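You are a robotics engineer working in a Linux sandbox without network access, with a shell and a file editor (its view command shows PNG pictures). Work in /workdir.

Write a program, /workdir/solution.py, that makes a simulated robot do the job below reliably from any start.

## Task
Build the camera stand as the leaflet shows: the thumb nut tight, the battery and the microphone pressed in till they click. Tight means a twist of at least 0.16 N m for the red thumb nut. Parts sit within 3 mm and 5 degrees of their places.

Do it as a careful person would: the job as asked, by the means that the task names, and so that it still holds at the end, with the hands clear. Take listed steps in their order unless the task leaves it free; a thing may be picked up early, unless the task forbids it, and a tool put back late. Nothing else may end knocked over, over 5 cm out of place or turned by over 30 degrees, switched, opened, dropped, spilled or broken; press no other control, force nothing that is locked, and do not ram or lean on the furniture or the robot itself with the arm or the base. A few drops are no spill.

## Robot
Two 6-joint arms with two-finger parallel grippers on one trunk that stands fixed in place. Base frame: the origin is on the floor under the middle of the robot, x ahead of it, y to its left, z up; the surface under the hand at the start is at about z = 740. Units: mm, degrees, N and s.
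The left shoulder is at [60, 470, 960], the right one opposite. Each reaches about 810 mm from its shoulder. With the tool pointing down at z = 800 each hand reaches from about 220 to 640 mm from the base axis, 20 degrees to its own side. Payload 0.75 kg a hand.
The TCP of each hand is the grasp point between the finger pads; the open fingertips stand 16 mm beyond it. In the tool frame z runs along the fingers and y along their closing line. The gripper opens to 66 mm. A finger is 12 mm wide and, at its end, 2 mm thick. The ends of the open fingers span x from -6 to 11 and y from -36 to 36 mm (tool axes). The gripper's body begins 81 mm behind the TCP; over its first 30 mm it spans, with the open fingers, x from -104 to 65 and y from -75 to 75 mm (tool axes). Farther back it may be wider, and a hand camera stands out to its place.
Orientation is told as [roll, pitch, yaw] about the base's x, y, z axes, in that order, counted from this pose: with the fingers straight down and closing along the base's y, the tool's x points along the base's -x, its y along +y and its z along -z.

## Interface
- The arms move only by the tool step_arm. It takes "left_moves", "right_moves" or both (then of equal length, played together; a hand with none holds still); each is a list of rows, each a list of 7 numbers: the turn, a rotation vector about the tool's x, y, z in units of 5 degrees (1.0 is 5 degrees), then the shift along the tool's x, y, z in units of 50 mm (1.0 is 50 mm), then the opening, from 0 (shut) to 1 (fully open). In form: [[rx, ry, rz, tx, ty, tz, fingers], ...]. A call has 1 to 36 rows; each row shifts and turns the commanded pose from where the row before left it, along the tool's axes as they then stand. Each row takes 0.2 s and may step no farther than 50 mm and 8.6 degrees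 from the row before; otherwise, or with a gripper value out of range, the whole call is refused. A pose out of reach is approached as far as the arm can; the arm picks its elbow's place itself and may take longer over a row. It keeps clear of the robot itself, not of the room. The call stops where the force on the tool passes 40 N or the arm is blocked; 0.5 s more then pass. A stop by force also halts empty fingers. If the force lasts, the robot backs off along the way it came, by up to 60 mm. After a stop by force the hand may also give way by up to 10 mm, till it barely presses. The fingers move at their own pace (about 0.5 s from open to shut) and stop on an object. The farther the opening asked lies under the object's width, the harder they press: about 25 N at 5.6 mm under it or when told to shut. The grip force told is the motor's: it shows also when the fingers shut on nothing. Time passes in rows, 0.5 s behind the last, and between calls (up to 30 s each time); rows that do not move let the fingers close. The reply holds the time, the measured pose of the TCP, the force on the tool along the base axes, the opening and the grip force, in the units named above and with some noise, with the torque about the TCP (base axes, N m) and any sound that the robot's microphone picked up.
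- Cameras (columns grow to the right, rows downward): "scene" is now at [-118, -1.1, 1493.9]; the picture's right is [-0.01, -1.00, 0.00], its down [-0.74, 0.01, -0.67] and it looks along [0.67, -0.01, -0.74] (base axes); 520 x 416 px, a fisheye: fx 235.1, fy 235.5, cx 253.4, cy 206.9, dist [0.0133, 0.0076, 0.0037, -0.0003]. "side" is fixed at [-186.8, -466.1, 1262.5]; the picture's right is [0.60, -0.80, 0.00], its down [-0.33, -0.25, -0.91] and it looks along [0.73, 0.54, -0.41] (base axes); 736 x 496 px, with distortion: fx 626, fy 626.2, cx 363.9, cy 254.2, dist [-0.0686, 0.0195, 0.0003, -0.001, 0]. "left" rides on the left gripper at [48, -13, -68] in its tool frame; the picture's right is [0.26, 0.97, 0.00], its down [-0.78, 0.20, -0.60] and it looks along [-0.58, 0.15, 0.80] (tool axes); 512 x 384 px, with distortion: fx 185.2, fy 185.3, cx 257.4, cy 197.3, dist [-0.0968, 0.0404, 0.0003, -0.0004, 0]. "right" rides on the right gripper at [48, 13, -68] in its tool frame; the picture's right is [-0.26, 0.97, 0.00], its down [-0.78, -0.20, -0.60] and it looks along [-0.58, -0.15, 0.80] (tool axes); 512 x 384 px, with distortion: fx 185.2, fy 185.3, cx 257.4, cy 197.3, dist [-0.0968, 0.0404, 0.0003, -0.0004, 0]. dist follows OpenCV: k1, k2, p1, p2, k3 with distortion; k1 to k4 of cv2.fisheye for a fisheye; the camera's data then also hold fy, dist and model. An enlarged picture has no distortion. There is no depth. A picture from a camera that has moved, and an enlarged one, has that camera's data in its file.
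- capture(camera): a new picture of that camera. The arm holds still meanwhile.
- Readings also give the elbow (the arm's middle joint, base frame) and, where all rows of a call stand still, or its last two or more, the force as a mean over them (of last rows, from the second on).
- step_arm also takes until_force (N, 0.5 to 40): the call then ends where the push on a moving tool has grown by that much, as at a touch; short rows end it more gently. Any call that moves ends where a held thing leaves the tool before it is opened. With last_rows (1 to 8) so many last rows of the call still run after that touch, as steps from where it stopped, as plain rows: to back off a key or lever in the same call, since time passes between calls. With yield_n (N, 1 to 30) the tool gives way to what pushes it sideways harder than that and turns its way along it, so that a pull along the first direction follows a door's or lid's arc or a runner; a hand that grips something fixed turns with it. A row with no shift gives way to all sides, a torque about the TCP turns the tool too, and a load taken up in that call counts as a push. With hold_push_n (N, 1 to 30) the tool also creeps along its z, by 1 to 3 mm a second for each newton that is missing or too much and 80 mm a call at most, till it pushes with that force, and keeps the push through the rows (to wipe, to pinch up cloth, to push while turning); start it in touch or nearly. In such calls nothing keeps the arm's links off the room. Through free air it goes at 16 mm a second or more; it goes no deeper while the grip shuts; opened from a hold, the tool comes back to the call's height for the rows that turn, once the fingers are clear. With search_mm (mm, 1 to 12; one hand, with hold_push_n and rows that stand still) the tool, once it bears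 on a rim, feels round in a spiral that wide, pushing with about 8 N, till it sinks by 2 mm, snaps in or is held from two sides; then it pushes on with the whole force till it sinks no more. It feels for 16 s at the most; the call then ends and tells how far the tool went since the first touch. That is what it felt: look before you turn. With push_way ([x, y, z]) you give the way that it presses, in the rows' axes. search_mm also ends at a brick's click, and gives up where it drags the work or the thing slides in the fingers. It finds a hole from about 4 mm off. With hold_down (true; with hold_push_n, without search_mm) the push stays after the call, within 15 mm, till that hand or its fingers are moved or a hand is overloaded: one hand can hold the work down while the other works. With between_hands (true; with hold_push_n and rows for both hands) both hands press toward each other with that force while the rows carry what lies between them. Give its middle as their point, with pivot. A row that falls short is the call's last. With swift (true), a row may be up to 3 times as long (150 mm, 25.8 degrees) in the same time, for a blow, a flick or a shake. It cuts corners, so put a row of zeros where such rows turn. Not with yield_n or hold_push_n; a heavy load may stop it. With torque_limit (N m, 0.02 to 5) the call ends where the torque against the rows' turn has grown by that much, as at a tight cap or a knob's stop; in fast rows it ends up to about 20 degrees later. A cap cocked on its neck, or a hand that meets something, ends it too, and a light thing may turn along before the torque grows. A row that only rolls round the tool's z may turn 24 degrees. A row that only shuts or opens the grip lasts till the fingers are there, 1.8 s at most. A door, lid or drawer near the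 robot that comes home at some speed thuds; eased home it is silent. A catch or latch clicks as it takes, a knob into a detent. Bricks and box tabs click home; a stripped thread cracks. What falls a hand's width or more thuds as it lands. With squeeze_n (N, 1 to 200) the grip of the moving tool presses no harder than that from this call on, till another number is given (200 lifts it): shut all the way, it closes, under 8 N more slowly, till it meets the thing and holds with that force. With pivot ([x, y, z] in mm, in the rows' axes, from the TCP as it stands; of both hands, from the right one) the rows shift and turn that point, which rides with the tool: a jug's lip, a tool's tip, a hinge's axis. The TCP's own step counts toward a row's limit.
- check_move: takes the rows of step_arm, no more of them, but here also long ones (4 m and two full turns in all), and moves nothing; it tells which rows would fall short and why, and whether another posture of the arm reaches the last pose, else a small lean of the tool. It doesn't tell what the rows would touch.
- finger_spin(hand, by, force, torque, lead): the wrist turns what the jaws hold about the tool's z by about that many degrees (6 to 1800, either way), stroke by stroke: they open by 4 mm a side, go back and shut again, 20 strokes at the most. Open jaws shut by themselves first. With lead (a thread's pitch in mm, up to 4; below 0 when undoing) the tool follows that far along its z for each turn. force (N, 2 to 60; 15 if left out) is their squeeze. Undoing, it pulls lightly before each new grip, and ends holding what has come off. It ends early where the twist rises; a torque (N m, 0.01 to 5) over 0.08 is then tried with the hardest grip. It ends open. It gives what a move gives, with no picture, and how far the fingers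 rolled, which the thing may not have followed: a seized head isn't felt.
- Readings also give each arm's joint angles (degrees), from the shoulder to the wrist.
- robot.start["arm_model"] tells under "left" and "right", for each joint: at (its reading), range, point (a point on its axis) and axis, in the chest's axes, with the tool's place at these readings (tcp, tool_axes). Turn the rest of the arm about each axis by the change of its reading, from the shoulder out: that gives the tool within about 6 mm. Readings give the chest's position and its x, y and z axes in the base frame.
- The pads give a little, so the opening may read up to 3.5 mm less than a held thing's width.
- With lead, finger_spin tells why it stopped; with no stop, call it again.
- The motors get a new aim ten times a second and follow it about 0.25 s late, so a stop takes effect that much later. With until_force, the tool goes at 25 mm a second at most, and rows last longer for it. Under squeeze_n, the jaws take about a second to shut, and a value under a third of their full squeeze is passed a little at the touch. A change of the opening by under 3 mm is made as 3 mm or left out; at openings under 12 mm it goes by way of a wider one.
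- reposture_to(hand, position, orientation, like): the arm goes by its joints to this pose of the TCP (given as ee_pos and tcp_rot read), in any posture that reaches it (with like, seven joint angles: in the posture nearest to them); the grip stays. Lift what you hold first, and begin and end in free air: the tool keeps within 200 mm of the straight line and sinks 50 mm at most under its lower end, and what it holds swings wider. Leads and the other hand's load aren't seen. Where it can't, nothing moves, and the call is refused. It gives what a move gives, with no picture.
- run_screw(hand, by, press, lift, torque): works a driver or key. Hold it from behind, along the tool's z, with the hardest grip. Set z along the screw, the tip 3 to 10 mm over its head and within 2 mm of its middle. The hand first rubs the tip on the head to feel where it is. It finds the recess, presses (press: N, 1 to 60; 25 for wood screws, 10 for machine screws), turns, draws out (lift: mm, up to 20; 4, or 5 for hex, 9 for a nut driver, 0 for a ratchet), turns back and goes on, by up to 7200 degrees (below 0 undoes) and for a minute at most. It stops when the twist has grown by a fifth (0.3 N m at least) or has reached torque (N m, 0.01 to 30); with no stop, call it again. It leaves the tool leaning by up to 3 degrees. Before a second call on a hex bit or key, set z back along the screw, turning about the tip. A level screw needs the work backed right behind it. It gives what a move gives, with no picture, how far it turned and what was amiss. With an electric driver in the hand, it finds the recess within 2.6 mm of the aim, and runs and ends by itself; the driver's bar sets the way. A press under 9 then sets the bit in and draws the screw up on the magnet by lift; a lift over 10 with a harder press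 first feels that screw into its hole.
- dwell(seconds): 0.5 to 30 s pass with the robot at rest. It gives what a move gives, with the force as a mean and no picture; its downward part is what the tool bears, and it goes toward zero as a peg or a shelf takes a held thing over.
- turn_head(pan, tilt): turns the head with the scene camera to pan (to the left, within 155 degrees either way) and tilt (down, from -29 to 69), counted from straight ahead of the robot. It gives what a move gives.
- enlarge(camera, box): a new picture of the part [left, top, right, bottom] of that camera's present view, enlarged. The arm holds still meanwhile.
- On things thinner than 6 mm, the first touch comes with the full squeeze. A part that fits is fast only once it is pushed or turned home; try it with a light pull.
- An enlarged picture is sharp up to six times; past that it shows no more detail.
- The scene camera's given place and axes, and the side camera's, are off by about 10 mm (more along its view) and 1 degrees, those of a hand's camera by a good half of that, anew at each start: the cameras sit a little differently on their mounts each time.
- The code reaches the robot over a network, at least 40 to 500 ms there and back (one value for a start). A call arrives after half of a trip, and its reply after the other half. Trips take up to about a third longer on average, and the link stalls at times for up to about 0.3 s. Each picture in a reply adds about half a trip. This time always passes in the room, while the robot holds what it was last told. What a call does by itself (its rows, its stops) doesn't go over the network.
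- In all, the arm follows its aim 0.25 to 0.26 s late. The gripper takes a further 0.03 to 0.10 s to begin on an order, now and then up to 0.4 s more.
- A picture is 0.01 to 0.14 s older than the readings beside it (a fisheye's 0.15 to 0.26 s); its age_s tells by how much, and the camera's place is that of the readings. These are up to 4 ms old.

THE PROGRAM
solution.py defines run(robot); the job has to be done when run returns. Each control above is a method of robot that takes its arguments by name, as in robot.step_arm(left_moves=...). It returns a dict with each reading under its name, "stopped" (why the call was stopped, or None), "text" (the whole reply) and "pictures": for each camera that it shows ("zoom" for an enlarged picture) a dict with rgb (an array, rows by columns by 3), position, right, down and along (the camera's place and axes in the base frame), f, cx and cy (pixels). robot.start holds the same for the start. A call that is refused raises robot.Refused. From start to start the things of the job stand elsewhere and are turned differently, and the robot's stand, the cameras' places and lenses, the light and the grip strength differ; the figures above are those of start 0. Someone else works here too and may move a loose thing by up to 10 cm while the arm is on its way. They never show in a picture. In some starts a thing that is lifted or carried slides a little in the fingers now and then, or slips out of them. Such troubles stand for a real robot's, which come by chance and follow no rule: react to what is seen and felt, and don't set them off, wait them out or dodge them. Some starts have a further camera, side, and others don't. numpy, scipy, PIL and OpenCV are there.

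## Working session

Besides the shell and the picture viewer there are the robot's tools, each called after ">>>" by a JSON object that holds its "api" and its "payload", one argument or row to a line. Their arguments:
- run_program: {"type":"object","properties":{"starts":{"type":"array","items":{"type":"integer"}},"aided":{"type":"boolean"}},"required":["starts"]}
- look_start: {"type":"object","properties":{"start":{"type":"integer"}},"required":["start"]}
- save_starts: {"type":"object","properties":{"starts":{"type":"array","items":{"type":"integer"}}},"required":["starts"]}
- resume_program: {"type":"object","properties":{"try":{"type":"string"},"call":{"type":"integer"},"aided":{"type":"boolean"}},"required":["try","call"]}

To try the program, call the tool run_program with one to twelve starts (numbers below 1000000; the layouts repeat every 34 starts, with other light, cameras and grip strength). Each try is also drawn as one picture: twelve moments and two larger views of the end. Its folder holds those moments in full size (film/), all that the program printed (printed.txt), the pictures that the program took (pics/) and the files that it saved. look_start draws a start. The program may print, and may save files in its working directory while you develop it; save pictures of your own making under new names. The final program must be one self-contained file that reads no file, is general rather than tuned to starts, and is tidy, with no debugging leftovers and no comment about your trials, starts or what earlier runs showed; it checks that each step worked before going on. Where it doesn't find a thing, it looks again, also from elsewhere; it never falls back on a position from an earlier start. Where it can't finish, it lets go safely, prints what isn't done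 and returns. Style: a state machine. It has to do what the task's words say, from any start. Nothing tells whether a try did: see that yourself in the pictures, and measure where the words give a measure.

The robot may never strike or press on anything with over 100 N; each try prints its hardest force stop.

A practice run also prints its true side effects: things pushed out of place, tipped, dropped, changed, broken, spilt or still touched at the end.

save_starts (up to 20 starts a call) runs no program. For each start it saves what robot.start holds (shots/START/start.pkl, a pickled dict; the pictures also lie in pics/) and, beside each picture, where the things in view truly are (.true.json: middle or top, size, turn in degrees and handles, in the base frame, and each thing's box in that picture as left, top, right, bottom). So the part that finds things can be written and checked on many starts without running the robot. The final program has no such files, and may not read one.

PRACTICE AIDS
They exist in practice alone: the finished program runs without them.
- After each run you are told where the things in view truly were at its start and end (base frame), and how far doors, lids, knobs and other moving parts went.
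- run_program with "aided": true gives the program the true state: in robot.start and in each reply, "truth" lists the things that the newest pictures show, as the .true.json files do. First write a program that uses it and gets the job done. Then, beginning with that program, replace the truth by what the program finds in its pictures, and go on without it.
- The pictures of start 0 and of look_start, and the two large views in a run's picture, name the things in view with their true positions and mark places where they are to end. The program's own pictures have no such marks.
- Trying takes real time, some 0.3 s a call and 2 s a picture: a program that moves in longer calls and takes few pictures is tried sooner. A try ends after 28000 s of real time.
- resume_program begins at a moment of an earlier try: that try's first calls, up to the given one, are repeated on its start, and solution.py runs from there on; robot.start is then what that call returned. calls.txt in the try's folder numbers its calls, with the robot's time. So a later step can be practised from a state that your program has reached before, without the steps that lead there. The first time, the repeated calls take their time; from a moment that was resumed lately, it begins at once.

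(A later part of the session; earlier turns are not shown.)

```bash
cd /workdir; cat src/60_arm.py; cat tools/st.py tools/lg.sh; cat tools/debug.py
```

```text
# ---------------------------------------------------------------- the arms
# Joints: waist, shoulder, elbow, forearm roll, wrist pitch, wrist roll.

UPPER_ARM, FOREARM, HAND = 305.85, 300.0, 199.72
TOOL_AXES = np.array([[0, 0, 1.0], [0, 1, 0], [-1, 0, 0]])
# The range that moves are planned in, and the one that the motors accept.
JOINT_RANGE = np.array([[-60, -90, 30, -150, 14, -165], [130, 68, 160, 150, 118, 165]], float)
JOINT_LIMITS = np.array([[-170, -98, 15, -168, -100, -168], [170, 70, 175, 168, 124, 168]], float)
STIFFNESS = np.array([43, 265, 227, 20, 37, 10.4])
# How far a joint trails its aim: by friction, by friction per metre of lever, and by sag per metre of lever.
DRAG = np.array([0.11, 0.02, 0.02, 0.06, 0.1, 0.07])
LOAD_DRAG = np.array([0, 1.5, 0.85, 0, 0, 0])
SAG = np.array([0, 2.6, 1.6, 7.2, 0.8, 0])
# How exactly a joint makes a small step, and the errors of a pose that weigh alike.
STEP_SCATTER = np.array([0.09, 0.2, 0.12])
TOLERANCE = np.array([0.4, 0.4, 1.0, 0.55, 0.55, 0.55])
# The motors ignore turns of the tool below about half a degree, so every other row rolls by this much.
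FLICK = np.array([0, 0, 0, 0, 0, 0.8])
FULL_OPENING, EMPTY = 66.0, 0.8
PINCH = np.array([3.5, 0.0, 8.0])


class Setback(Exception):
    """A step did not work out; the job goes on from a fresh look at the table."""


class Linkage:
    """The nominal geometry of one arm, in the base frame."""

    def __init__(self, side):
        self.signs = np.array([side, 1, 1, side, 1, side])
        self.shoulder = np.array([60.0, -470.0 * side, 960.0])

    def links(self, q):
        """Elbow, wrist and tool pose."""
        q = np.asarray(q, float) * self.signs
        waist = rot_z(q[..., 0])
        elbow = self.shoulder + UPPER_ARM * (waist @ rot_y(q[..., 1] - 78.77))[..., 0]
        forearm = waist @ rot_y(q[..., 1] + q[..., 2] - 90)
        wrist = elbow + FOREARM * forearm[..., 0]
        R = forearm @ rot_x(q[..., 3]) @ rot_y(q[..., 4]) @ rot_x(q[..., 5]) @ TOOL_AXES
        return elbow, wrist, frame(R, wrist + HAND * R[..., 2])

    def forward(self, q):
        return self.links(q)[2]

    def inverse(self, T):
        """Joints for a tool pose, elbow up; the arm is nearly straight where the pose is too far off."""
        x, y, z = np.moveaxis(T[..., :3, 3] - HAND * T[..., :3, 2] - self.shoulder, -1, 0)
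        out = np.hypot(x, y)
        bend = np.arccos(np.clip((out ** 2 + z ** 2 - UPPER_ARM ** 2 - FOREARM ** 2) / (2 * UPPER_ARM * FOREARM),
                                 -1, 0.997))
        rise = np.arctan2(z, out) + np.arctan2(FOREARM * np.sin(bend), UPPER_ARM + FOREARM * np.cos(bend))
        waist, bend, rise = np.degrees([np.arctan2(y, x), bend, rise])
        M = np.swapaxes(rot_z(waist) @ rot_y(bend - rise), -1, -2) @ T[..., :3, :3] @ TOOL_AXES.T
        wrist = np.degrees([np.arctan2(M[..., 1, 0], -M[..., 2, 0]), np.arccos(np.clip(M[..., 0, 0], -1, 1)),
                            np.arctan2(M[..., 0, 1], M[..., 0, 2])])
        return np.stack([waist, 78.77 - rise, bend + 11.23, *wrist], -1) * self.signs

    def rates(self, q, point):
        """Metres that a point of the tool moves, along x, y and z, per radian of each joint."""
        T = self.forward(np.asarray(q)[..., None, :] + 0.01 * np.r_[np.zeros((1, 6)), np.eye(6)])
        places = T[..., :3, :3] @ np.asarray(point, float) + T[..., :3, 3]
        return (places[..., 1:, :] - places[..., :1, :]) / np.radians(10)

    def levers(self, q):
        """The levers with which the hand's weight acts on the joints."""
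        return self.rates(q, (0, 0, -130))[..., 2]


class Calibration:
    """A Kalman estimate of where the tool truly is in the world, given the joint readings.

    Its errors: joint offsets, joint sag, a twist of the arm's foot, and a rest that holds only nearby.
    """
    NEARBY = np.array([1.5, 1.5, 1.5, 0.5, 0.5, 0.5])

    def __init__(self, linkage):
        self.linkage, self.base = linkage, np.eye(4)
        self.errors = np.zeros(24)
        self.doubt = np.diag(np.r_[1, 1, 1.2, 2.5, 2, 1.5, 0, 1, 1, 4, 4, 0, 9, 9, 9, 0.8, 0.8, 0.8, self.NEARBY] ** 2)

    def bias(self, q, errors):
        return errors[:6] + errors[6:12] * self.linkage.levers(q)

    def ends(self, errors):
        return self.base @ twist(errors[12:18], self.linkage.shoulder), twist(errors[18:], np.zeros(3))

    def pose(self, q, errors=None):
        errors = self.errors if errors is None else errors
        foot, tip = self.ends(errors)
        return foot @ self.linkage.forward(q + self.bias(q, errors)) @ tip

    def joints(self, T, exact=True):
        foot, tip = self.ends(self.errors)
        true = self.linkage.inverse(inv(foot) @ T @ inv(tip))
        q = true - self.errors[:6]
        for _ in range(2 * exact):
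            q = true - self.bias(q, self.errors)
        return q

    def forecast(self, q, centre):
        """How the tool's twist about centre depends on the errors, and its covariance."""
        T = self.pose(q)
        H = np.array([twist_between(T, self.pose(q, self.errors + 0.01 * e), centre) for e in np.eye(24)]).T * 100
        return H, H @ self.doubt @ H.T + spread(0.1, 0.03)

    def learn(self, H, before, x, after):
        """Takes in a fit that found the twist x and narrowed its covariance from before to after."""
        gain = self.doubt @ H.T @ np.linalg.inv(before)
        self.errors = self.errors + gain @ x
        self.doubt = self.doubt - gain @ (before - after) @ gain.T

    def moved(self, degrees):
        keep = np.r_[np.ones(18), np.full(6, np.exp(-degrees / 60))]
        self.errors = self.errors * keep
        self.doubt = self.doubt * np.outer(keep, keep)
        self.doubt[18:, 18:] += np.diag(self.NEARBY ** 2 * (1 - keep[-1] ** 2) + self.NEARBY ** 2 * 0.01)


class Arm:
    """Moves one soft arm to poses in the world, leading its joints by their friction and sag."""

    def __init__(self, rig, name):
        self.rig, self.name, self.side = rig, name, -1 if name == "left" else 1
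        self.linkage = Linkage(self.side)
        self.calibration = Calibration(self.linkage)
        self.q, self.trim = None, np.zeros(6)
        self.read(rig.robot.start)
        self.lose_aim()
        self.opening = FULL_OPENING
        self.camera = inv(self.told) @ camera_pose(rig.lens[name])
        self.mount_error = np.eye(4)
        self.parked = False

    def read(self, reply):
        R = Rotation.from_euler("xyz", reply[self.name + "_tcp_rot"], degrees=True).as_matrix()
        self.told = frame(R @ np.diag([-1.0, 1, -1]), reply[self.name + "_ee_pos"])
        self.width, self.force = reply[self.name + "_width"], np.array(reply[self.name + "_force"])
        self.torque = np.array(reply[self.name + "_torque"])
        before, self.q = self.q, self.linkage.inverse(self.told)
        travel = 0.0 if before is None else np.abs(self.q - before).max()
        if travel > 0.5:
            self.calibration.moved(travel)
            self.trim *= np.exp(-travel / 150)

    @property
    def pose(self):
        return self.calibration.pose(self.q)

    @property
    def shoulder(self):
        return apply(self.calibration.base, self.linkage.shoulder)

    @property
    def upright_torque(self):
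        """The torque about the vertical; the wrist's roll, which reads most smoothly, has extra weight."""
        way = UP + self.told[:3, 2] * self.told[2, 2]
        return self.torque @ way / way[2]

    def joints(self, T):
        return self.calibration.joints(T)

    def jacobian(self, point):
        """The twist about a point of the tool per degree of each joint."""
        poses = self.calibration.pose(self.q + 0.01 * np.r_[np.zeros((1, 6)), np.eye(6)])
        return np.array([twist_between(poses[0], T, apply(poses[0], point)) for T in poses[1:]]).T * 100

    def drag(self, q):
        return DRAG + LOAD_DRAG * np.abs(self.linkage.levers(q))

    def at_ease(self, q):
        """The aim that holds the joints at q, with their friction idle."""
        return q + SAG * self.linkage.levers(q) + self.trim

    def strain(self, force, point, q=None):
        """How far the joints give when a point of the tool presses with this force."""
        return np.degrees(self.linkage.rates(self.q if q is None else q, point) @ force / STIFFNESS)

    def command(self, aims, **options):
        """Sends the aim through these joint positions."""
        aims = np.clip(aims, *JOINT_LIMITS)
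        self.rest, rows = aims[-1], []
        for T in self.linkage.forward(aims + np.outer(np.arange(len(aims))[::-1] % 2, -FLICK * self.side)):
            start = self.aim
            distance, angle = gap(start, T)
            count = int(max(distance / 48, angle / 8.3)) + 1
            for k in range(count):
                following = blend(start, T, (k + 1) / count)
                D, self.aim = inv(self.aim) @ following, following
                rows.append([float(a) for a in (*log_rot(D[:3, :3]) / 5, *D[:3, 3] / 50, self.opening / FULL_OPENING)])
        self.parked = False
        for k in range(0, len(rows), 36):
            reply = self.rig.call("step_arm", **{self.name + "_moves": rows[k:k + 36]}, **options)
            if reply["stopped"]:
                self.lose_aim()
                raise Setback(f"the {self.name} arm was stopped: {reply['stopped']}")

    def lose_aim(self):
        self.rest = self.at_ease(self.q)
        self.aim, self.aim_known = self.linkage.forward(self.rest), False

    def regain_aim(self):
        """Makes the commanded pose known again; needs free air."""
        if not self.aim_known:
            angles = Rotation.from_matrix(self.aim[:3, :3] @ np.diag([-1.0, 1, -1])).as_euler("xyz", degrees=True)
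            self.rig.call("reposture_to", hand=self.name, position=self.aim[:3, 3].tolist(),
                          orientation=angles.tolist(), like=np.insert(self.q, 2, 0).tolist())
            self.aim_known = True

    def follow(self, path, speed=25.0):
        """Moves along joint positions, gently at both ends, by at most about speed mm a row."""
        path = np.vstack([self.q, path])
        places = self.linkage.forward(path)[:, :3, 3]
        steps = np.maximum(np.linalg.norm(np.diff(places, axis=0), axis=1), 4 * np.abs(np.diff(path, axis=0)).max(1))
        along = np.r_[0, np.cumsum(steps + 1e-6)]
        t = np.linspace(0, 1, int(1.5 * along[-1] / speed) + 3)
        path = np.array([np.interp(along[-1] * t * t * (3 - 2 * t), along, joint) for joint in path.T]).T
        way, ways = np.zeros(6), []
        for change in np.diff(path, axis=0):
            way = np.clip(way + change / 0.05, -1, 1)
            ways.append(way)
        path, ways = np.r_[path[1:], path[[-1, -1, -1]]], np.r_[ways, [way, 0 * way, 0 * way]]
        self.command(self.at_ease(path) + ways * self.drag(path))

    def line(self, goal, speed=12.0):
        """Moves the tool straight to a pose."""
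        start = self.pose
        distance, angle = gap(start, goal)
        count = int(max(distance / 8, angle / 3)) + 1
        path = self.joints(np.array([blend(start, goal, (k + 1) / count) for k in range(count)]))
        if np.abs(np.diff(np.vstack([self.q, path]), axis=0)).max() > 45 or path[:, 1].max() > 70.5:
            raise Setback(f"the {self.name} arm cannot go straight on")
        self.follow(path, speed)

    def error(self, goal, point):
        return twist_between(self.pose, goal, apply(self.pose, point))

    def correction(self, error, point):
        """The joint step that best makes up for an error; it spares the coarse joints where it can."""
        J, wanted, steps = self.jacobian(point) / TOLERANCE[:, None], error / TOLERANCE, []
        for coarse in itertools.product((0, 1), repeat=3):
            step = np.linalg.lstsq(J * np.r_[coarse, 1, 1, 1], wanted, rcond=1e-3)[0] * np.r_[coarse, 1, 1, 1]
            steps.append((np.sum((wanted - J @ step) ** 2) + np.sum((J[:, :3] * STEP_SCATTER * coarse) ** 2), step))
        return min(steps, key=lambda entry: entry[0])[1]

    def nudge(self, step):
        """Turns the joints by a small step: their aim overshoots by their friction and comes back."""
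        rest = self.rest + step
        self.command([rest + np.clip(step / 0.05, -1, 1) * self.drag(self.q)] * 2 + [rest] * 2)

    def settle(self, goal, point=PINCH, slack=1.0):
        """Nudges the joints till a point of the tool, in free air, stands as it would at a nearby pose."""
        lag = np.zeros(3)
        for _ in range(8):
            error = self.error(goal, point)
            if np.all(np.abs(error) < slack * TOLERANCE * [1, 1, 1.5, 1.3, 1.3, 1.3]):
                break
            step = self.correction(error * min(0.8, 4 / np.linalg.norm(error[:3])), point)
            lag += (self.jacobian(point) @ step - error)[:3]
            self.nudge(step)
            lag += self.error(goal, point)[:3]
            if np.linalg.norm(lag) > 6:
                self.ease()
                return
        self.trim = np.clip(self.trim + self.rest - self.at_ease(self.q), -1, 1)

    def move(self, goal, point=PINCH, slack=1.0):
        """Takes a point of the tool to where it is at a pose; a light touch ends the move early."""
        if np.any(np.abs(self.error(goal, point)) > 3):
            self.line(goal)
        if np.linalg.norm(self.error(goal, point)[:3]) > 8:
            raise Setback(f"something is in the way of the {self.name} hand")
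        self.settle(goal, point, slack)

    def downward(self, point):
        """The joint step that lowers a point of the tool by a millimetre, and the lead that it takes."""
        step = np.linalg.lstsq(self.jacobian(point), [0, 0, -1, 0, 0, 0], rcond=1e-3)[0]
        return step, np.clip(step / 0.03, -1, 1) * self.drag(self.q)

    def steer(self, error, point):
        """The step of the wrist's joints that makes up for a sideways error."""
        weights = np.array([1, 1, 0, 0.5, 0.5, 1]) / TOLERANCE
        J = self.jacobian(point)[:, 3:] * weights[:, None]
        return np.r_[0, 0, 0, np.linalg.lstsq(J, error * weights, rcond=1e-3)[0]]

    def ease(self):
        self.command([self.at_ease(self.q)] * 2)

    def grip(self, opening, **options):
        self.opening = float(np.clip(opening, 0, FULL_OPENING))
        self.command([self.rest] * 4, **options)


class Rig:
    """The robot: passes the readings of each call on to the arms, and takes the pictures."""

    def __init__(self, robot):
        self.robot, self.lens, self.clicked = robot, robot.start["pictures"], False
        self.arms = [Arm(self, "left"), Arm(self, "right")]
        self.base, self.scene = np.eye(4), None

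    def call(self, control, **arguments):
        try:
            reply = getattr(self.robot, control)(**arguments)
        except self.robot.Refused as refusal:
            raise Setback(f"{control} was refused: {refusal}") from refusal
        for arm in self.arms:
            arm.read(reply)
        heard = [line for line in reply["text"].splitlines() if line.startswith("heard")]
        self.clicked |= any(word in line for line in heard for word in ("snap", "click"))
        return reply

    def face_table(self):
        self.call("turn_head", pan=0, tilt=45)
        self.scene = self.robot.capture(camera="scene")["pictures"]["scene"]

    def enlarged(self, camera, uv=None):
        """An undistorted picture of what lies at these pixels, or of all that the camera sees."""
        size = np.array(self.lens[camera]["rgb"].shape[1::-1])
        low, high = np.zeros(2), size
        if uv is not None:
            shape = size / size[0] if camera != "scene" else np.ones(2)
            half = shape * np.clip((np.ptp(uv, axis=0) / shape).max(), size[0] / 6, size[1]) / 2
            middle = np.clip((uv.min(0) + uv.max(0)) / 2, half, size - half)
            low, high = middle - half, middle + half
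        return self.robot.enlarge(camera=camera, box=[int(a) for a in (*low, *high)])["pictures"]["zoom"]

    def scene_view(self, points):
        """The head camera's view of these points of the world."""
        local = apply(inv(self.base @ camera_pose(self.scene)), points)
        off_axis = np.arctan2(np.linalg.norm(local[:, :2], axis=1), local[:, 2])
        uv = unit(local[:, :2]) * off_axis[:, None] * self.scene["f"] + [self.scene["cx"], self.scene["cy"]]
        picture = self.enlarged("scene", uv)
        return View(picture, self.base @ camera_pose(picture), ("scene",))

    def hand_view(self, arm, points=None):
        """A hand camera's view of these points of the tool's frame; its pose is in that frame, too."""
        uv = None
        if points is not None:
            lens = self.lens[arm.name]
            local = apply(inv(arm.mount_error @ arm.camera), points)
            uv = local[:, :2] / np.maximum(local[:, 2:], 20) * lens["f"] + [lens["cx"], lens["cy"]]
        picture = self.enlarged(arm.name, uv)
        return View(picture, arm.mount_error @ inv(arm.told) @ camera_pose(picture), ("hand",))


exec(open('/workdir/tools/dev.py').read())
class A(Arm):
    def __init__(s,side): s.side=side; s.linkage=Linkage(side); s.calibration=Calibration(s.linkage)
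def load(f):
    st=pickle.load(open(f,'rb')); kit=make_kit(); arms=[A(-1),A(1)]
    for n,v in st['kit'].items(): kit[n].pose,kit[n].seated,kit[n].threaded=v
    for a,d,c in zip(arms,st['arms'],st['cal']): a.__dict__.update(d); a.calibration.base,a.calibration.errors,a.calibration.doubt=c
    return st,kit,Planner(list(kit.values()),arms),{p:p.pose for p in kit.values() if p.pose is not None}
def desc(m):
    if m is None or not np.isfinite(m.cost): return None
    a,b=m.part.pose@m.grasp,m.target@m.grasp
    return '%s %s c%.1f w%s %s t%.0f>%.0f %s %s'%(m.part.name,m.arm.name,m.cost,m.width,'final' if m.final else 'relay%s'%m.target[:3,3].round(),angle_between(a[:3,2],-UP),angle_between(b[:3,2],-UP),m.arm.joints(a).round(),'snug'*(m.room==SNUG))
#!/bin/bash
# lg.sh run_start  [from-pattern]
grep -v -E "weigh#|survey#|fit#|settle|stroke |at seat|== (reach|grasp|carry|survey|screw|release|sink|fit)" runs/$1/log.txt | cut -c1-${2:-200}


# ================= development wrapper (not part of the final program)
import time, pickle, traceback, os, builtins
np.set_printoptions(precision=2, suppress=True, linewidth=200)
_L = open('log.txt', 'w'); _J = {}; _N = [0]; _T0 = time.time()
def LOG(*a):
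    j = _J.get('j'); t = _J.get('t', 0)
    builtins.print('%6.1f %4.0f' % (t, time.time() - _T0), *a, file=_L, flush=True)
def print(*a):
    LOG('PRINT', *a); builtins.print(*a)
def _overlay(v, bodies):
    im = (255 * (v.rgb / 255.) ** 0.7).astype(np.uint8)
    e = cv2.morphologyEx(v.hidden, cv2.MORPH_GRADIENT, np.ones((2, 2), np.uint8)); im[e > 0] = (0, 255, 255)
    for b in bodies:
        o = Outline(v, b, bodies, np.zeros(3), 5000)
        for u in o.uv: im[int(round(u[1])), int(round(u[0]))] = (255, 0, 255) if b.fitted else (255, 255, 0)
    return im
def _sheet(views, bodies, tag):
    ims = [_overlay(v, bodies) for v in views]; H = max(i.shape[0] for i in ims)
    im = np.hstack([np.pad(i, ((0, H - i.shape[0]), (0, 0), (0, 0))) for i in ims])
    _N[0] += 1; os.makedirs('o', exist_ok=True); cv2.imwrite('o/%03d_%s.jpg' % (_N[0], tag), im[..., ::-1], [1, 92]); return _N[0]
def _name(b):
    for p in _J['j'].kit.values():
        if p.mesh is b.mesh: return p.name[:4]
    return 'brd' if b is BOARD else '?'
def _pose(T): return '%s t%.1f y%.0f' % (T[:3, 3].round(1), angle_between(T[:3, 2], UP), np.degrees(np.arctan2(T[1, 0], T[0, 0])))
_solve = Fit.solve
def solve(self, *s):
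    r = _solve(self, *s)
    if 'hand' in self.slots:
        n = _sheet(self.views, self.bodies, 'fit')
        LOG('  fit#%d' % n, ' '.join('%s%s' % (getattr(k, 'name', k)[:5], self.x[v].round(1)) for k, v in self.slots.items() if np.abs(self.x[v]).max() > .15),
            ' '.join('%s %.2f/%.2f' % (_name(b), *self.matched(b)) for b in self.bodies if self.matched(b)[0]))
    return r
Fit.solve = solve
_weigh = weigh; _IN = [0]
def weigh(part, pose, views, others, *a, **k):
    r = _weigh(part, pose, views, others, *a, **k)
    if not _IN[0]:
        n = _sheet(views, [Body(part.mesh, r[1])] + others, 'weigh') if views[0].nodes == ('hand',) else 0
        LOG('  weigh#%d' % n, part.name, '%.2f' % r[0], _pose(r[1]), 'moved %.1f %.1f' % gap(pose, part.nearest_twin(r[1], pose)))
    return r
_find = find
def find(part, views, others, *a, **k):
    _IN[0] = 1; r = _find(part, views, others, *a, **k); _IN[0] = 0
    LOG('  find', part.name, '%.2f' % r[0], None if r[1] is None else _pose(r[1])); return r
_call = Rig.call
def call(self, control, **k):
    r = _call(self, control, **k)
    extra = [l for l in r['text'].split('\n') if not l.startswith(('left_', 'right_', 'time_s', 'chest', 'head', 'stops so far')) and 'joints allow' not in l]
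    if extra or r['stopped']: LOG('    !', control, r['stopped'] or extra)
    for a in self.arms:
        if np.linalg.norm(a.force) > 24: LOG('    force', a.name[0], a.force, 'tips at', apply(a.pose, (3.5, 0, 16)).round(1))
    _J['n'] = _J.get('n', 0) + 1; _J['t'] = r['time_s']
    return r
Rig.call = call
_follow = Arm.follow
def follow(self, path, *a, **k):
    _follow(self, path, *a, **k); e = self.rest - self.at_ease(self.q) + self.trim
    if np.abs(e).max() > DRIFT: LOG('  drift', self.name[0], e.round(1), 'q', self.q.round(), 'range', np.min(path, 0).round(), np.max(path, 0).round())
Arm.follow = follow
_settle = Arm.settle
def settle(self, goal, point=PINCH, slack=1.0):
    n = _J.get('n', 0); e0 = self.error(goal, point); _settle(self, goal, point, slack)
    if slack < 2 or _J['n'] - n > 4: LOG('  settle', self.name[0], 'from', e0.round(1), 'to', self.error(goal, point).round(1), 'calls', _J['n'] - n)
Arm.settle = settle
def _trace(name):
    f = getattr(Job, name)
    def g(self, *a, **k):
        arm = self.move.arm; c = arm.command; rows = []
        target = a[0] if a and np.shape(a[0]) == (4, 4) else self.move.target
        def command(*b, **kk):
            c(*b, **kk)
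            if self.grip is not None:
                D = inv(target) @ arm.pose @ self.grip; rows.append((target[:3, :3] @ D[:3, 3], target[:3, :3] @ log_rot(D[:3, :3]), arm.force, arm.torque, arm.width))
        arm.command = command
        try: return f(self, *a, **k)
        finally:
            del arm.command
            if rows:
                LOG('    ' + name, 'z', ' '.join('%.1f' % r[0][2] for r in rows), '| Fz', ' '.join('%.0f' % r[2][2] for r in rows[-9:]))
                r = rows[-1]; LOG('      end', r[0].round(1), r[1].round(1), 'F', r[2], 'M', r[3], 'w', r[4])
    setattr(Job, name, g)
for _n in TRACE: _trace(_n)
_look = Job.look_at_held
def look_at_held(self, *a, **k):
    r = _look(self, *a, **k); p = self.part; held = self.move.arm.pose @ self.grip
    LOG('  held: off', twist_between(r, held, r[:3, 3]).round(1), 'target moved', twist_between(self.move.target, r, r[:3, 3]).round(1), 'grip', twist_between(inv(self.move.grasp), self.grip, PINCH).round(1), 'w', self.move.arm.width); return r
Job.look_at_held = look_at_held
_las = Job.look_at_seat
def look_at_seat(self, arm):
    r = _las(self, arm); LOG('  at seat: off', twist_between(np.eye(4), r, np.array(self.part.anchor)).round(1), 'to turn %.0f' % self.to_turn); return r
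Job.look_at_seat = look_at_seat
_stroke = Job.stroke; _RAW = []
def stroke(self, grasp, *a, **k):
    arm = self.move.arm; c = arm.command; rows = []; begin = self.part.pose; t0 = self.to_turn; _J['stroke'] = _J.get('stroke', 0) + 1
    def command(*b, **kk):
        c(*b, **kk); _RAW.append(dict(n=_J['stroke'], to_turn=self.to_turn, F=arm.force, M=arm.torque, q=arm.q, rest=arm.rest, pose=arm.pose, told=arm.told, grasp=grasp, begin=begin, side=arm.side, w=arm.width))
        D = inv(begin) @ arm.pose @ inv(grasp); rows.append((-np.degrees(np.arctan2(D[1, 0], D[0, 0])) % 360, arm.torque[2], *(begin[:3, :3] @ D[:3, 3])))
    arm.command = command
    try: return _stroke(self, grasp, *a, **k)
    finally:
        del arm.command; R = np.array(rows).reshape(-1, 5); pickle.dump(_RAW, open('raw.pkl', 'wb'))
        if len(R): LOG('    stroke %.0f>%.0f' % (t0, self.to_turn), 'xyz', R[:, 2:].min(0).round(1), R[:, 2:].max(0).round(1), 'w', arm.width, 'Mz', ' '.join('%.0f' % (100 * r[1]) for r in R[-24:]), 'at', R[-5:, 0].round(1) if R[-1, 1] > .25 else '')
Job.stroke = stroke
class _Stop(Exception): pass
def _save(j, name):
    if name in ('plan', 'fit', 'screw', 'press', 'search', 'take_nut', 'start_thread'):
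        os.makedirs('s', exist_ok=True)
        st = dict(state=name, part=j.part.name, to_turn=j.to_turn, kit={n: (p.pose, p.seated, p.threaded) for n, p in j.kit.items()}, grip=j.grip, base=j.rig.base, scene={k: v for k, v in j.rig.scene.items() if k != 'rgb'},
                  move=j.move and (j.arms.index(j.move.arm), j.move.grasp, j.move.width, j.move.target, j.move.final, j.move.room), lens={n: {**p, 'rgb': p['rgb'][:, :, :0]} for n, p in j.rig.lens.items()},
                  arms=[{k: v for k, v in a.__dict__.items() if k not in ('rig', 'linkage', 'calibration', 'command')} for a in j.arms], cal=[(a.calibration.base, a.calibration.errors, a.calibration.doubt) for a in j.arms])
        pickle.dump(st, open('s/%04d_%s_%s.pkl' % (_J['all'], name, j.part.name[:4]), 'wb'))
class _Count:
    def __init__(self, robot): self.r = robot; _J['all'] = 0
    def __getattr__(self, n):
        v = getattr(self.r, n)
        if n in ('start', 'Refused'): return v
        def g(*a, **k): _J['all'] += 1; return v(*a, **k)
        return g
def _resume(robot):
    import base64
    st = pickle.loads(base64.b64decode(RESUME))
    robot.r.start = dict(robot.r.start); robot.r.start['pictures'] = st['lens']
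    j = _J['j'] = Job(robot); j.rig.base, j.rig.scene, j.grip, j.part = st['base'], st['scene'], st['grip'], j.kit[st['part']]
    for n, v in st['kit'].items(): j.kit[n].pose, j.kit[n].seated, j.kit[n].threaded = (*v, False)[:3]
    for p in j.parts:
        if p.seated: p.pose = p.place()
    j.to_turn = st.get('to_turn', 2160 - st.get('turned', 0.0))
    for a, d, c in zip(j.arms, st['arms'], st['cal']): a.__dict__.update(d); a.calibration.base, a.calibration.errors, a.calibration.doubt = c
    if st['move']: j.move = Move(j.part, j.arms[st['move'][0]], *(tuple(st['move'][1:]) + (ROOM,))[:5])
    j.start = getattr(j, st['state']); return j
def _state(name):
    f = getattr(Job, name)
    def g(self):
        if name == STOP_AT or name == 'plan' and (STOP_AT == self.part.name or self.tries[self.part] >= MAX_TRIES): raise _Stop()
        _save(self, name); LOG('==', name, self.part.name if self.part else '', 'call', _J.get('n')); r = f(self)
        if name in ('plan', 'take_nut') and self.move:
            m = self.move; A, B = self.part.pose @ m.grasp, m.target @ m.grasp
            LOG('  move', m.part.name, m.arm.name, 'cost %.1f' % m.cost, 'snug' * (m.room == SNUG), 'w', m.width, 'final' if m.final else 'RELAY ' + _pose(m.target), 'tilts %.0f %.0f' % (angle_between(A[:3, 2], -UP), angle_between(B[:3, 2], -UP)), m.arm.joints(A).round(), m.arm.joints(B).round())
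        if name == 'grasp': LOG('  width', self.move.arm.width)
        if name == 'calibrate':
            for a in self.arms: LOG('  mount', twist_between(np.eye(4), a.mount_error, a.camera[:3, 3]), 'errors', a.calibration.errors.round(1))
        return r
    setattr(Job, name, g)
for _n in STATES: _state(_n)
_ch = Job.check_hold
def check_hold(self):
    if not self.holding(): LOG('  width', self.move.arm.width)
    _ch(self)
Job.check_hold = check_hold
_lu = label_up
def label_up(part, pose, views, others, ink):
    r = _lu(part, pose, views, others, ink); LOG('  ink', ink, 'turned %.0f' % gap(pose, r)[1]); return r
_tv = Job.table_views
def table_views(self, *a):
    v = _tv(self, *a); _J['views'] = v; return v
Job.table_views = table_views
_sv = Job.survey
def survey(self):
    r = _sv(self); LOG('  survey#%d' % _sheet(_J['views'], list(self.bodies().values()), 'survey')); return r
Job.survey = survey
def run(robot):
    robot = _Count(robot); j = _J['j'] = _resume(robot) if RESUME else Job(robot)
    try: j.run()
    except _Stop: pass
    except Exception: LOG(traceback.format_exc()); builtins.print(traceback.format_exc()[-700:])
    LOG('END', {p.name: _pose(p.pose) for p in j.kit.values() if p.pose is not None}, 'base', inv(j.rig.base)[:3, 3])
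    builtins.print('seated', [p.name[:4] for p in j.kit.values() if p.seated], 'tries', list(j.tries.values()), 'real %.0f' % (time.time() - _T0))
```

```bash
cd /workdir; tools/lg.sh 029_start32 170 | awk '/== plan column/{exit} {print}' | grep -v -E "find (col|ring|arm|cam|thumb|micro|counter)" | head -120
```

```text
   0.0    6 == start  call None
  19.9   21 == calibrate  call 5
  88.9   73   mount [-8.86  0.18 12.17  0.05 -0.5   0.03] errors [  0.3  -1.   -0.   -2.   -0.7   0.3   0.    0.4  -0.    0.   -0.5   0.  -17.1  11.5   5.9  -0.   -0.9  -
  88.9   73   mount [ 1.7   2.54  2.06 -0.09 -0.17  0.27] errors [-0.4 -0.4 -0.3  4.1  1.1  1.5  0.   0.2  0.1  0.  -0.1  0.  -4.   5.3  7.8  0.4 -0.1 -0.2 -0.1  0.1  0. 
  88.9  162   ink [ 0.23 -0.13  0.    0.  ] turned 180
  88.9  162   find battery 0.79 [-167.2  351.7   13.6] t90.1 y91
  88.9  263 == plan battery call 16
  88.9  340   move battery left cost 9.4  w 26 RELAY [-103.5   91.3   22. ] t90.0 y150 tilts 1 0 [ 14.  13. 143.  -1.  27. -71.] [46. 37. 94.  2. 52. 16.]
 127.7  359 PRINT Setback: the battery is not where it was.
 127.7  359 == recover battery call 18
 143.3  375   ink [ 0.    0.    0.   -0.13] turned 0
 143.3  375   find battery 0.87 [-188.8  277.1   14.1] t91.5 y-88
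 143.3  375 == plan battery call 22
 143.3  397   move battery left cost 10.2  w 56 RELAY [-103.5   91.3   22. ] t90.0 y-30 tilts 9 10 [  29.   17.  137.    8.   37. -154.] [ 43.  36.  96.  16.  49. -86.]
 180.9  420   ink [ 0.    0.    0.   -0.06] turned 0
 187.1  428   ink [0.02 0.   0.   0.  ] turned 90
 187.1  428 PRINT Setback: the battery lies otherwise than it seemed.
 187.1  428 == recover battery call 27
 206.5  459 == plan battery call 32
 206.5  467   move battery left cost 0.4  w 26 final tilts 0 0 [ 31.  13. 140.   2.  29. -58.] [35. 45. 73.  2. 64. 36.]
 223.5  484   ink [ 0.    0.    0.   -0.01] turned 90
 223.5  484 PRINT Setback: the battery lies otherwise than it seemed.
 223.5  484 == recover battery call 34
 239.2  507 == plan battery call 38
 239.2  544   move battery left cost 10.0  w 56 RELAY [-103.5   91.3   22. ] t90.0 y-30 tilts 5 5 [ 27.  17. 137.   9.  33.  22.] [43. 36. 96.  9. 50. 99.]
 277.2  568   ink [ 0.    0.    0.   -0.08] turned 0
 283.6  575   ink [0.02 0.   0.   0.  ] turned 90
 283.6  575 PRINT Setback: the battery lies otherwise than it seemed.
 283.6  575 == recover battery call 42
 298.4  597 == plan battery call 46
 298.4  600   move battery left cost 1.1  w 26 final tilts 0 0 [ 31.  13. 141.   2.  29. -58.] [35. 45. 74.  2. 64. 36.]
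 313.4  615   ink [-0.  0.  0.  0.] turned 0
 319.8  621   ink [0.07 0.   0.   0.  ] turned 0
 328.7  628   width 25.2
 337.0  642   held: off [-3.1  1.5 29.6  0.6  0.4  1.1] target moved [-0.  -0.5 -0.1 -0.  -0.  -0. ] grip [-0.  -0.   2.2 -0.3  0.1 -0.3] w 25.2
 346.1  653   held: off [-0.8  0.7 13.7  0.3 -0.2 -0.1] target moved [-0.2  0.2 -0.   0.   0.   0. ] grip [ 0.1  0.1  2.4 -0.3  0.1 -0.3] w 25.2
 372.0  683     lower z 9.9 9.6 9.1 7.7 5.5 4.2 1.7 1.6 1.6 1.5 | Fz 1 3 2 2 2 5 8 11 13
 372.0  683       end [ 0.5 -0.2  1.5] [ 0.2 -0.3  0.3] F [-4.7  2.9 13.2] M [0.22 0.31 0.13] w 25.2
 372.0  683 == press battery call 76
 375.9  692     force l [-4.5  1.6 24.5] tips at [ -4.6 106.2  35.9]
 377.3  694     force l [-3.9  1.3 27.6] tips at [ -4.5 106.2  35.9]
 378.6  696     force l [-1.7  1.2 30.4] tips at [ -4.4 106.2  35.8]
 379.9  698     force l [-3.8  2.3 32.6] tips at [ -4.4 106.2  35.8]
 381.2  701     force l [-2.5  0.5 33.6] tips at [ -4.4 106.2  35.7]
 382.6  703     force l [-6.   4.2 35.7] tips at [ -4.4 106.2  34.7]
 385.2  705     press z 1.5 1.6 1.6 1.6 1.6 1.5 1.5 1.4 0.4 0.4 | Fz 17 20 24 28 30 33 34 36 -2
 385.2  705       end [-0.4  0.3  0.4] [ 0.5 -0.4  0.3] F [-5.3  2.6 -1.6] M [-0.2  -0.18  0.  ] w 25.2
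 385.2  705 PRINT Setback: the battery does not click.
 385.2  705 == recover battery call 86
 393.4  720   held: off [ 0.8 -0.4 40.2  0.1  0.5  0.3] target moved [0. 0. 0. 0. 0. 0.] grip [ 0.2 -0.2 -1.1 -0.1  0.2 -0.1] w 25.2
 393.4  720 == lay battery call 89
 405.6  734     lower z 2.6 2.1 0.8 0.8 0.9 0.8 0.8 | Fz 1 2 7 8 9 13 14
 405.6  734       end [ 0.8 -0.7  0.8] [-0.2  0.  -0.1] F [-4.7  4.1 14.1] M [ 0.14 -0.01  0.1 ] w 25.2
 421.9  758 == plan battery call 102
 421.9  762   move battery left cost 0.8  w 26 final tilts 20 20 [ 53.  31. 106. -27.  37.  76.] [ 40.  37.  92. -19.  41.  56.]
 442.5  778   ink [ 0.    0.    0.   -0.06] turned 90
 442.5  778 PRINT Setback: the battery lies otherwise than it seemed.
 442.5  778 == recover battery call 105
 461.1  803 == plan battery call 110
 461.1  852   move battery left cost 8.5 snug w 56 final tilts 35 55 [ 55.  58.  58. -17.  96. -30.] [  17.   44.   97.   80.   56. -131.]
 503.6  877   ink [ 0.    0.    0.   -0.14] turned 0
 508.5  882   ink [ 0.    0.    0.   -0.14] turned 0
 517.1  888   width 55.1
 517.1  894     ! step_arm stopped in row 22 (left hand): the held thing left the tool; the commanded pose is now the measured one
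 522.9  894 PRINT Setback: the left arm was stopped: stopped in row 22 (left hand): the held thing left the tool; the commanded pose is now the measured one.
 522.9  894 == recover battery call 118
 539.4  916   ink [ 0.    0.   -0.05 -0.13] turned 90
 539.4  916   find battery 0.75 [-152.9    7.    21.9] t85.5 y97
 539.4  918 == plan battery call 124
 539.4  949   move battery left cost 7.7 snug w 56 final tilts 31 55 [44. 58. 58. 25. 88. 45.] [  17.   44.   97.   80.   56. -131.]
 582.9  973   ink [ 0.    0.    0.   -0.14] turned 0
 587.6  978   ink [ 0.    0.    0.   -0.14] turned 0
 600.3  991   width 55.3
 611.7 1007   held: off [-0.8 -4.5 30.7  0.6 -0.3  0.6] target moved [-0.5 -0.4 -0.  -0.  -0.   0.1] grip [ 0.2  0.6  7.4 -1.1  0.2  0.4] w 55.3
 619.5 1017   held: off [-0.  -0.7 13.5 -0.  -0.2  0.5] target moved [-0.1  0.4  0.  -0.   0.   0. ] grip [ 0.1  0.2  7.6 -1.6  0.   0.2] w 55.3
 646.1 1047     lower z 12.0 9.8 9.8 9.4 9.3 9.3 2.3 0.6 0.4 0.4 0.2 | Fz 4 7 8 12 2 6 9 11 16
 646.1 1047       end [ 0.9 -0.1  0.2] [-0.   0.1  0.5] F [-10.5   8.8  16. ] M [ 0.34  0.26 -0.1 ] w 55.3
 646.1 1047 == press battery call 158
 648.8 1054     force l [-9.   5.  26.2] tips at [ -4.7 106.4  39.8]
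 650.1 1056     force l [-8.7  4.9 31.4] tips at [ -4.7 106.4  39.5]
 651.4 1058     force l [-1.9 -0.5 27.1] tips at [ -5.2 107.1  34.9]
 652.8 1061     force l [-6.6  1.  34.3] tips at [ -5.  107.1  34.7]
 654.1 1063     ! step_arm stopped in row 3 (left hand): the force on the tool passed its limit at 42 N (the readings are from after the stop); the commanded pose is now 
 655.3 1063     press z 0.2 0.1 0.0 -0.3 -4.9 -5.1 | Fz 15 22 26 31 27 34
 655.3 1063       end [ 1.2  1.4 -5.1] [ 2.6 -1.3 -0.5] F [-6.6  1.  34.3] M [-0.17 -0.06  0.65] w 55.3
 655.3 1063 PRINT Setback: the left arm was stopped: stopped in row 3 (left hand): the force on the tool passed its limit at 42 N (the readings are from after the stop); 
 655.3 1063 == recover battery call 165
 673.1 1081   drift l [ 0.4  1.2  0.  -0.4 -1.  -1.8] q [26. 49. 74. 33. 81. 47.] range [  17.   19.   74.   32.   58. -122.] [27. 50. 96. 71. 84. 48.]
 673.1 1084   held: off [38.9 21.5 11.8 -2.   2.7  2.5] target moved [0. 0. 0. 0. 0. 0.] grip [-2.9  0.5 -1.5  1.3  3.  -0.7] w 55.1
 673.1 1084 == lay battery call 170
 677.3 1090 PRINT Setback: something is in the way of the left hand.
 677.3 1090 == recover battery call 171
 684.2 1102   held: off [32.2 15.4 10.7 -0.7  0.7  0. ] target moved [0. 0. 0. 0. 0. 0.] grip [ 0.  -0.   0.3  0.1  0.4  0.1] w 55.1
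 684.2 1102 == lay battery call 174
 688.3 1108 PRINT Setback: something is in the way of the left hand.
 688.3 1108 == recover battery call 175
 691.7 1115     force l [-3.6  8.1 22.7] tips at [-91.8  85.9  28.5]
 692.9 1115     lower z 399.7 398.8 398.3 397.0 | Fz 17 18 21 23
 692.9 1115       end [ -1.8  -0.1 397. ] [-0.8  0.3 -0.9] F [-3.6  8.1 22.7] M [-0.31 -0.05 -0.02] w 55.3
 709.0 1135   ink [ 0.   -0.13  0.    0.  ] turned 180
 709.0 1135   find battery 0.70 [-107.6   73.5   21.4] t57.2 y-64
 709.0 1136 == plan battery call 184
 709.0 1139   move battery left cost 2.9  w 56 final tilts 33 25 [  32.   45.   82.   34.   72. -140.] [26. 39. 90. 35. 47. 94.]
 733.1 1153   ink [ 0.    0.   -0.12 -0.08] turned 90
 733.1 1153 PRINT Setback: the battery lies otherwise than it seemed.
 733.1 1153 == recover battery call 187
 752.1 1171 == plan battery call 192
 752.1 1174   move battery left cost 1.8  w 26 final tilts 33 20 [ 57.  50.  72. -25.  83.  13.] [  41.   37.   93.  -20.   40. -123.]
 772.9 1188   ink [ 0.   -0.11 -0.08 -0.14] turned 90
 772.9 1188 PRINT Setback: the battery lies otherwise than it seemed.
 772.9 1188 == recover battery call 195
 792.4 1206 == plan battery call 200
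 792.4 1231   move battery left cost 10.1  w 56 RELAY [-103.5   91.3   22. ] t90.0 y-30 tilts 5 30 [  46.   34.   97.    3.   47. -106.] [  34.   38.   99.   44.   52. -1
 832.5 1252   ink [ 0.   -0.1  -0.11 -0.12] turned 0
 837.2 1257   ink [ 0.   -0.09 -0.11 -0.09] turned 0
 847.6 1265   width 55.3
 852.4 1278   held: off [-20.8 -37.6   0.4   0.7   0.5  -1.2] target moved [0. 0. 0. 0. 0. 0.] grip [-0.4  0.   2.9  1.2  0.6  0.4] w 55.3
 852.4 1278 == lay battery call 209
 861.4 1291     lower z 0.1 0.0 -0.1 | Fz 9 12 18
 861.4 1291       end [-2.2 -5.4 -0.1] [-0.3  0.1  0.4] F [-5.6  5.6 17.6] M [ 0.34  0.   -0.03] w 55.3
```

```bash
cd /workdir; tools/lg.sh 029_start32 150 | awk '/== plan column/{exit} {print}' | grep -v -E "find (col|ring|arm|cam|thumb|micro|counter)" | tail -n +121 | grep -E "ink|PRINT|move|find|press z"; grep -E "weigh#[1-9].* battery|ink" runs/029_start32/log.txt | sed -n 1,40p | cut -c1-110
```

```text
 877.5 1311   move battery left cost 4.2  w 56 final tilts 45 45 [ 62.  54.  73. -35.  86. 137.] [20. 41. 96. 68. 50. 60.]
 898.9 1324   ink [-0.06 -0.08 -0.1  -0.14] turned 0
 903.9 1329   ink [-0.04 -0.07 -0.09 -0.12] turned 0
 924.2 1347   held: off [-0.3 -0.4 35.4 -4.6  0.8  0.4] target moved [-0.3 -0.3 -0.1 -0.   0.   0.1] grip [-1.4  0.3  0.6 -0.2  5.  -0.3] w 55.1
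 932.3 1357   held: off [ 0.8  2.3 15.3  4.5 -0.3  0.2] target moved [ 0.1 -0.3 -0.  -0.   0.  -0. ] grip [-0.8  0.5 -0.9 -0.   0.4 -0.2] w 55.1
 965.0 1398     press z 1.1 1.1 1.1 1.0 0.7 0.3 0.4 0.3 | Fz 13 16 21 27 28 33 36 -2
 965.0 1398 PRINT Setback: the battery does not click.
 982.9 1418   held: off [-3.9  2.6 39.5  3.9  1.5  0.3] target moved [0. 0. 0. 0. 0. 0.] grip [-0.5 -0.5  0.3  0.8  4.  -0. ] w 55.1
1011.4 1456   move battery left cost 1.6  w 56 final tilts 5 5 [ 15.  31. 104.  -5.  50. -70.] [ 37.  47.  69.  -2.  70. -50.]
1027.7 1469   ink [-0.07 -0.08 -0.11 -0.1 ] turned 90
1027.7 1469 PRINT Setback: the battery lies otherwise than it seemed.
1043.7 1496   move battery left cost 6.0  w 56 final tilts 55 35 [ -13.   44.  103.   62.   70. -145.] [23. 40. 94. 52. 46. 76.]
1069.1 1514   ink [ 0.46 -0.07 -0.1  -0.09] turned 0
1074.0 1520   ink [ 0.55 -0.06 -0.09 -0.08] turned 0
1100.1 1544   held: off [-2.2 -2.1 34.9 -3.8  0.   0.1] target moved [-0.2 -0.3 -0.1 -0.   0.   0. ] grip [ 0.7  0.6  0.7  0.5  4.  -0.1] w 55.1
1109.5 1556   held: off [ 0.3 -0.1 13.5 -0.4 -0.5 -0.5] target moved [-0.  -0.3  0.1  0.  -0.   0. ] grip [0.6 0.9 0.5 0.4 3.9 0. ] w 55.1
1125.6 1579     press z 1.3 1.3 | Fz 14 14
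  88.9  162   ink [ 0.23 -0.13  0.    0.  ] turned 180
 127.7  359   weigh#19 battery 0.00 [-160.2  336.2   12. ] t80.5 y91 moved 17.1 11.2
 127.7  359   weigh#21 battery 0.00 [-158.4  354.4   13. ] t89.9 y97 moved 0.0 0.0
 143.3  375   ink [ 0.    0.    0.   -0.13] turned 0
 180.9  419   weigh#24 battery 0.54 [-187.8  276.7   16.4] t88.4 y-89 moved 2.6 3.7
 180.9  420   weigh#26 battery 0.53 [-187.9  275.8   13.1] t89.2 y-89 moved 0.0 0.0
 180.9  420   ink [ 0.    0.    0.   -0.06] turned 0
 187.1  427   weigh#28 battery 0.62 [-187.7  275.8   12.4] t89.9 y-89 moved 0.7 1.0
 187.1  427   weigh#30 battery 0.62 [-187.8  276.1   12.9] t89.9 y-89 moved 0.0 0.0
 187.1  428   ink [0.02 0.   0.   0.  ] turned 90
 223.5  483   weigh#33 battery 0.54 [-203.2  279.2    4.9] t2.8 y-89 moved 6.4 2.8
 223.5  483   weigh#35 battery 0.69 [-201.1  276.7    0.3] t1.4 y-89 moved 0.0 0.1
 223.5  484   ink [ 0.    0.    0.   -0.01] turned 90
 277.2  567   weigh#38 battery 0.74 [-189.   277.2   16.2] t90.4 y-89 moved 3.1 1.4
 277.2  568   weigh#40 battery 0.75 [-188.1  278.    13.3] t90.3 y-89 moved 0.0 0.0
 277.2  568   ink [ 0.    0.    0.   -0.08] turned 0
 283.6  575   weigh#42 battery 0.74 [-188.1  276.9   13.9] t90.7 y-89 moved 1.2 1.1
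 283.6  575   weigh#44 battery 0.73 [-187.8  277.2   13.2] t90.5 y-89 moved 0.0 0.0
 283.6  575   ink [0.02 0.   0.   0.  ] turned 90
 313.4  614   weigh#47 battery 0.57 [-203.   279.1    4.6] t2.5 y-89 moved 5.4 2.9
 313.4  615   weigh#49 battery 0.70 [-201.   276.8    0.3] t1.3 y-89 moved 0.0 0.1
 313.4  615   ink [-0.  0.  0.  0.] turned 0
 319.8  621   weigh#51 battery 0.61 [-201.5  276.7    1. ] t3.1 y-89 moved 0.8 1.9
 319.8  621   weigh#53 battery 0.68 [-201.3  276.7    0.1] t0.3 y-89 moved 0.0 0.0
 319.8  621   ink [0.07 0.   0.   0.  ] turned 0
 442.5  777   weigh#59 battery 0.54 [-110.2   79.5   10.5] t0.6 y-0 moved 1.6 0.7
 442.5  778   weigh#61 battery 0.63 [-109.8   79.9    9.4] t0.1 y-0 moved 0.0 0.0
 442.5  778   ink [ 0.    0.    0.   -0.06] turned 90
 503.6  876   weigh#64 battery 0.75 [-109.3   91.5   25.4] t90.2 y-1 moved 3.3 1.0
 503.6  877   weigh#66 battery 0.73 [-109.6   92.4   22.9] t90.0 y-0 moved 0.1 0.0
 503.6  877   ink [ 0.    0.    0.   -0.14] turned 0
 508.5  882   weigh#68 battery 0.72 [-110.1   92.4   23.8] t90.1 y-0 moved 1.1 0.3
 508.5  882   weigh#70 battery 0.71 [-110.3   92.6   22.9] t90.1 y-0 moved 0.1 0.0
 508.5  882   ink [ 0.    0.    0.   -0.14] turned 0
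 539.4  916   ink [ 0.    0.   -0.05 -0.13] turned 90
 582.9  973   weigh#73 battery 0.71 [-152.9    7.4   23.8] t90.0 y96 moved 1.9 4.5
 582.9  973   ink [ 0.    0.    0.   -0.14] turned 0
 587.6  978   weigh#75 battery 0.65 [-153.6    7.6   22.1] t89.9 y97 moved 1.8 0.5
 587.6  978   ink [ 0.    0.    0.   -0.14] turned 0
 709.0 1135   ink [ 0.   -0.13  0.    0.  ] turned 180
```

```bash
cd /workdir; cat tools/show.py; ls runs/029_start32/o | tail -n +80 | head -30; grep -E "weigh#[1-9].* battery" runs/029_start32/log.txt | awk '$1>1060 && $1<1080' | cut -c1-60; python3 tools/show.py 0.7 2 029_start32 44 53 66 
```

```text
import sys,glob,cv2,numpy as np
sc=float(sys.argv[1]); cols=int(sys.argv[2]); ims=[]
for a in sys.argv[3:]:
    if '_' in a: run=a
    else: ims.append(cv2.imread(glob.glob(f'/workdir/runs/{run}/o/{int(a):03d}_*')[0]))
W=max(i.shape[1] for i in ims); H=max(i.shape[0] for i in ims); ims=[np.pad(i,((0,H-i.shape[0]),(0,W-i.shape[1]),(0,0))) for i in ims]
while len(ims)%cols: ims.append(0*ims[0])
im=np.vstack([np.hstack(ims[k:k+cols]) for k in range(0,len(ims),cols)])
cv2.imwrite('/tmp/a.png',cv2.resize(im,None,fx=sc,fy=sc,interpolation=cv2.INTER_AREA))
080_survey.jpg
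081_fit.jpg
082_weigh.jpg
083_survey.jpg
084_fit.jpg
085_weigh.jpg
086_survey.jpg
087_fit.jpg
088_weigh.jpg
089_fit.jpg
090_weigh.jpg
091_fit.jpg
092_survey.jpg
093_fit.jpg
094_weigh.jpg
095_fit.jpg
096_weigh.jpg
097_fit.jpg
098_weigh.jpg
099_fit.jpg
100_weigh.jpg
101_fit.jpg
102_fit.jpg
103_fit.jpg
104_survey.jpg
105_fit.jpg
106_weigh.jpg
107_fit.jpg
108_weigh.jpg
109_survey.jpg
1069.1 1513   weigh#111 battery 0.77 [-20.5 308.2  24.4] t93
1069.1 1514   weigh#113 battery 0.75 [-20.2 306.4  22.3] t90
1074.0 1519   weigh#115 battery 0.62 [-20.3 306.4  23.7] t94
1074.0 1520   weigh#117 battery 0.63 [-20.4 306.4  22.4] t90
```

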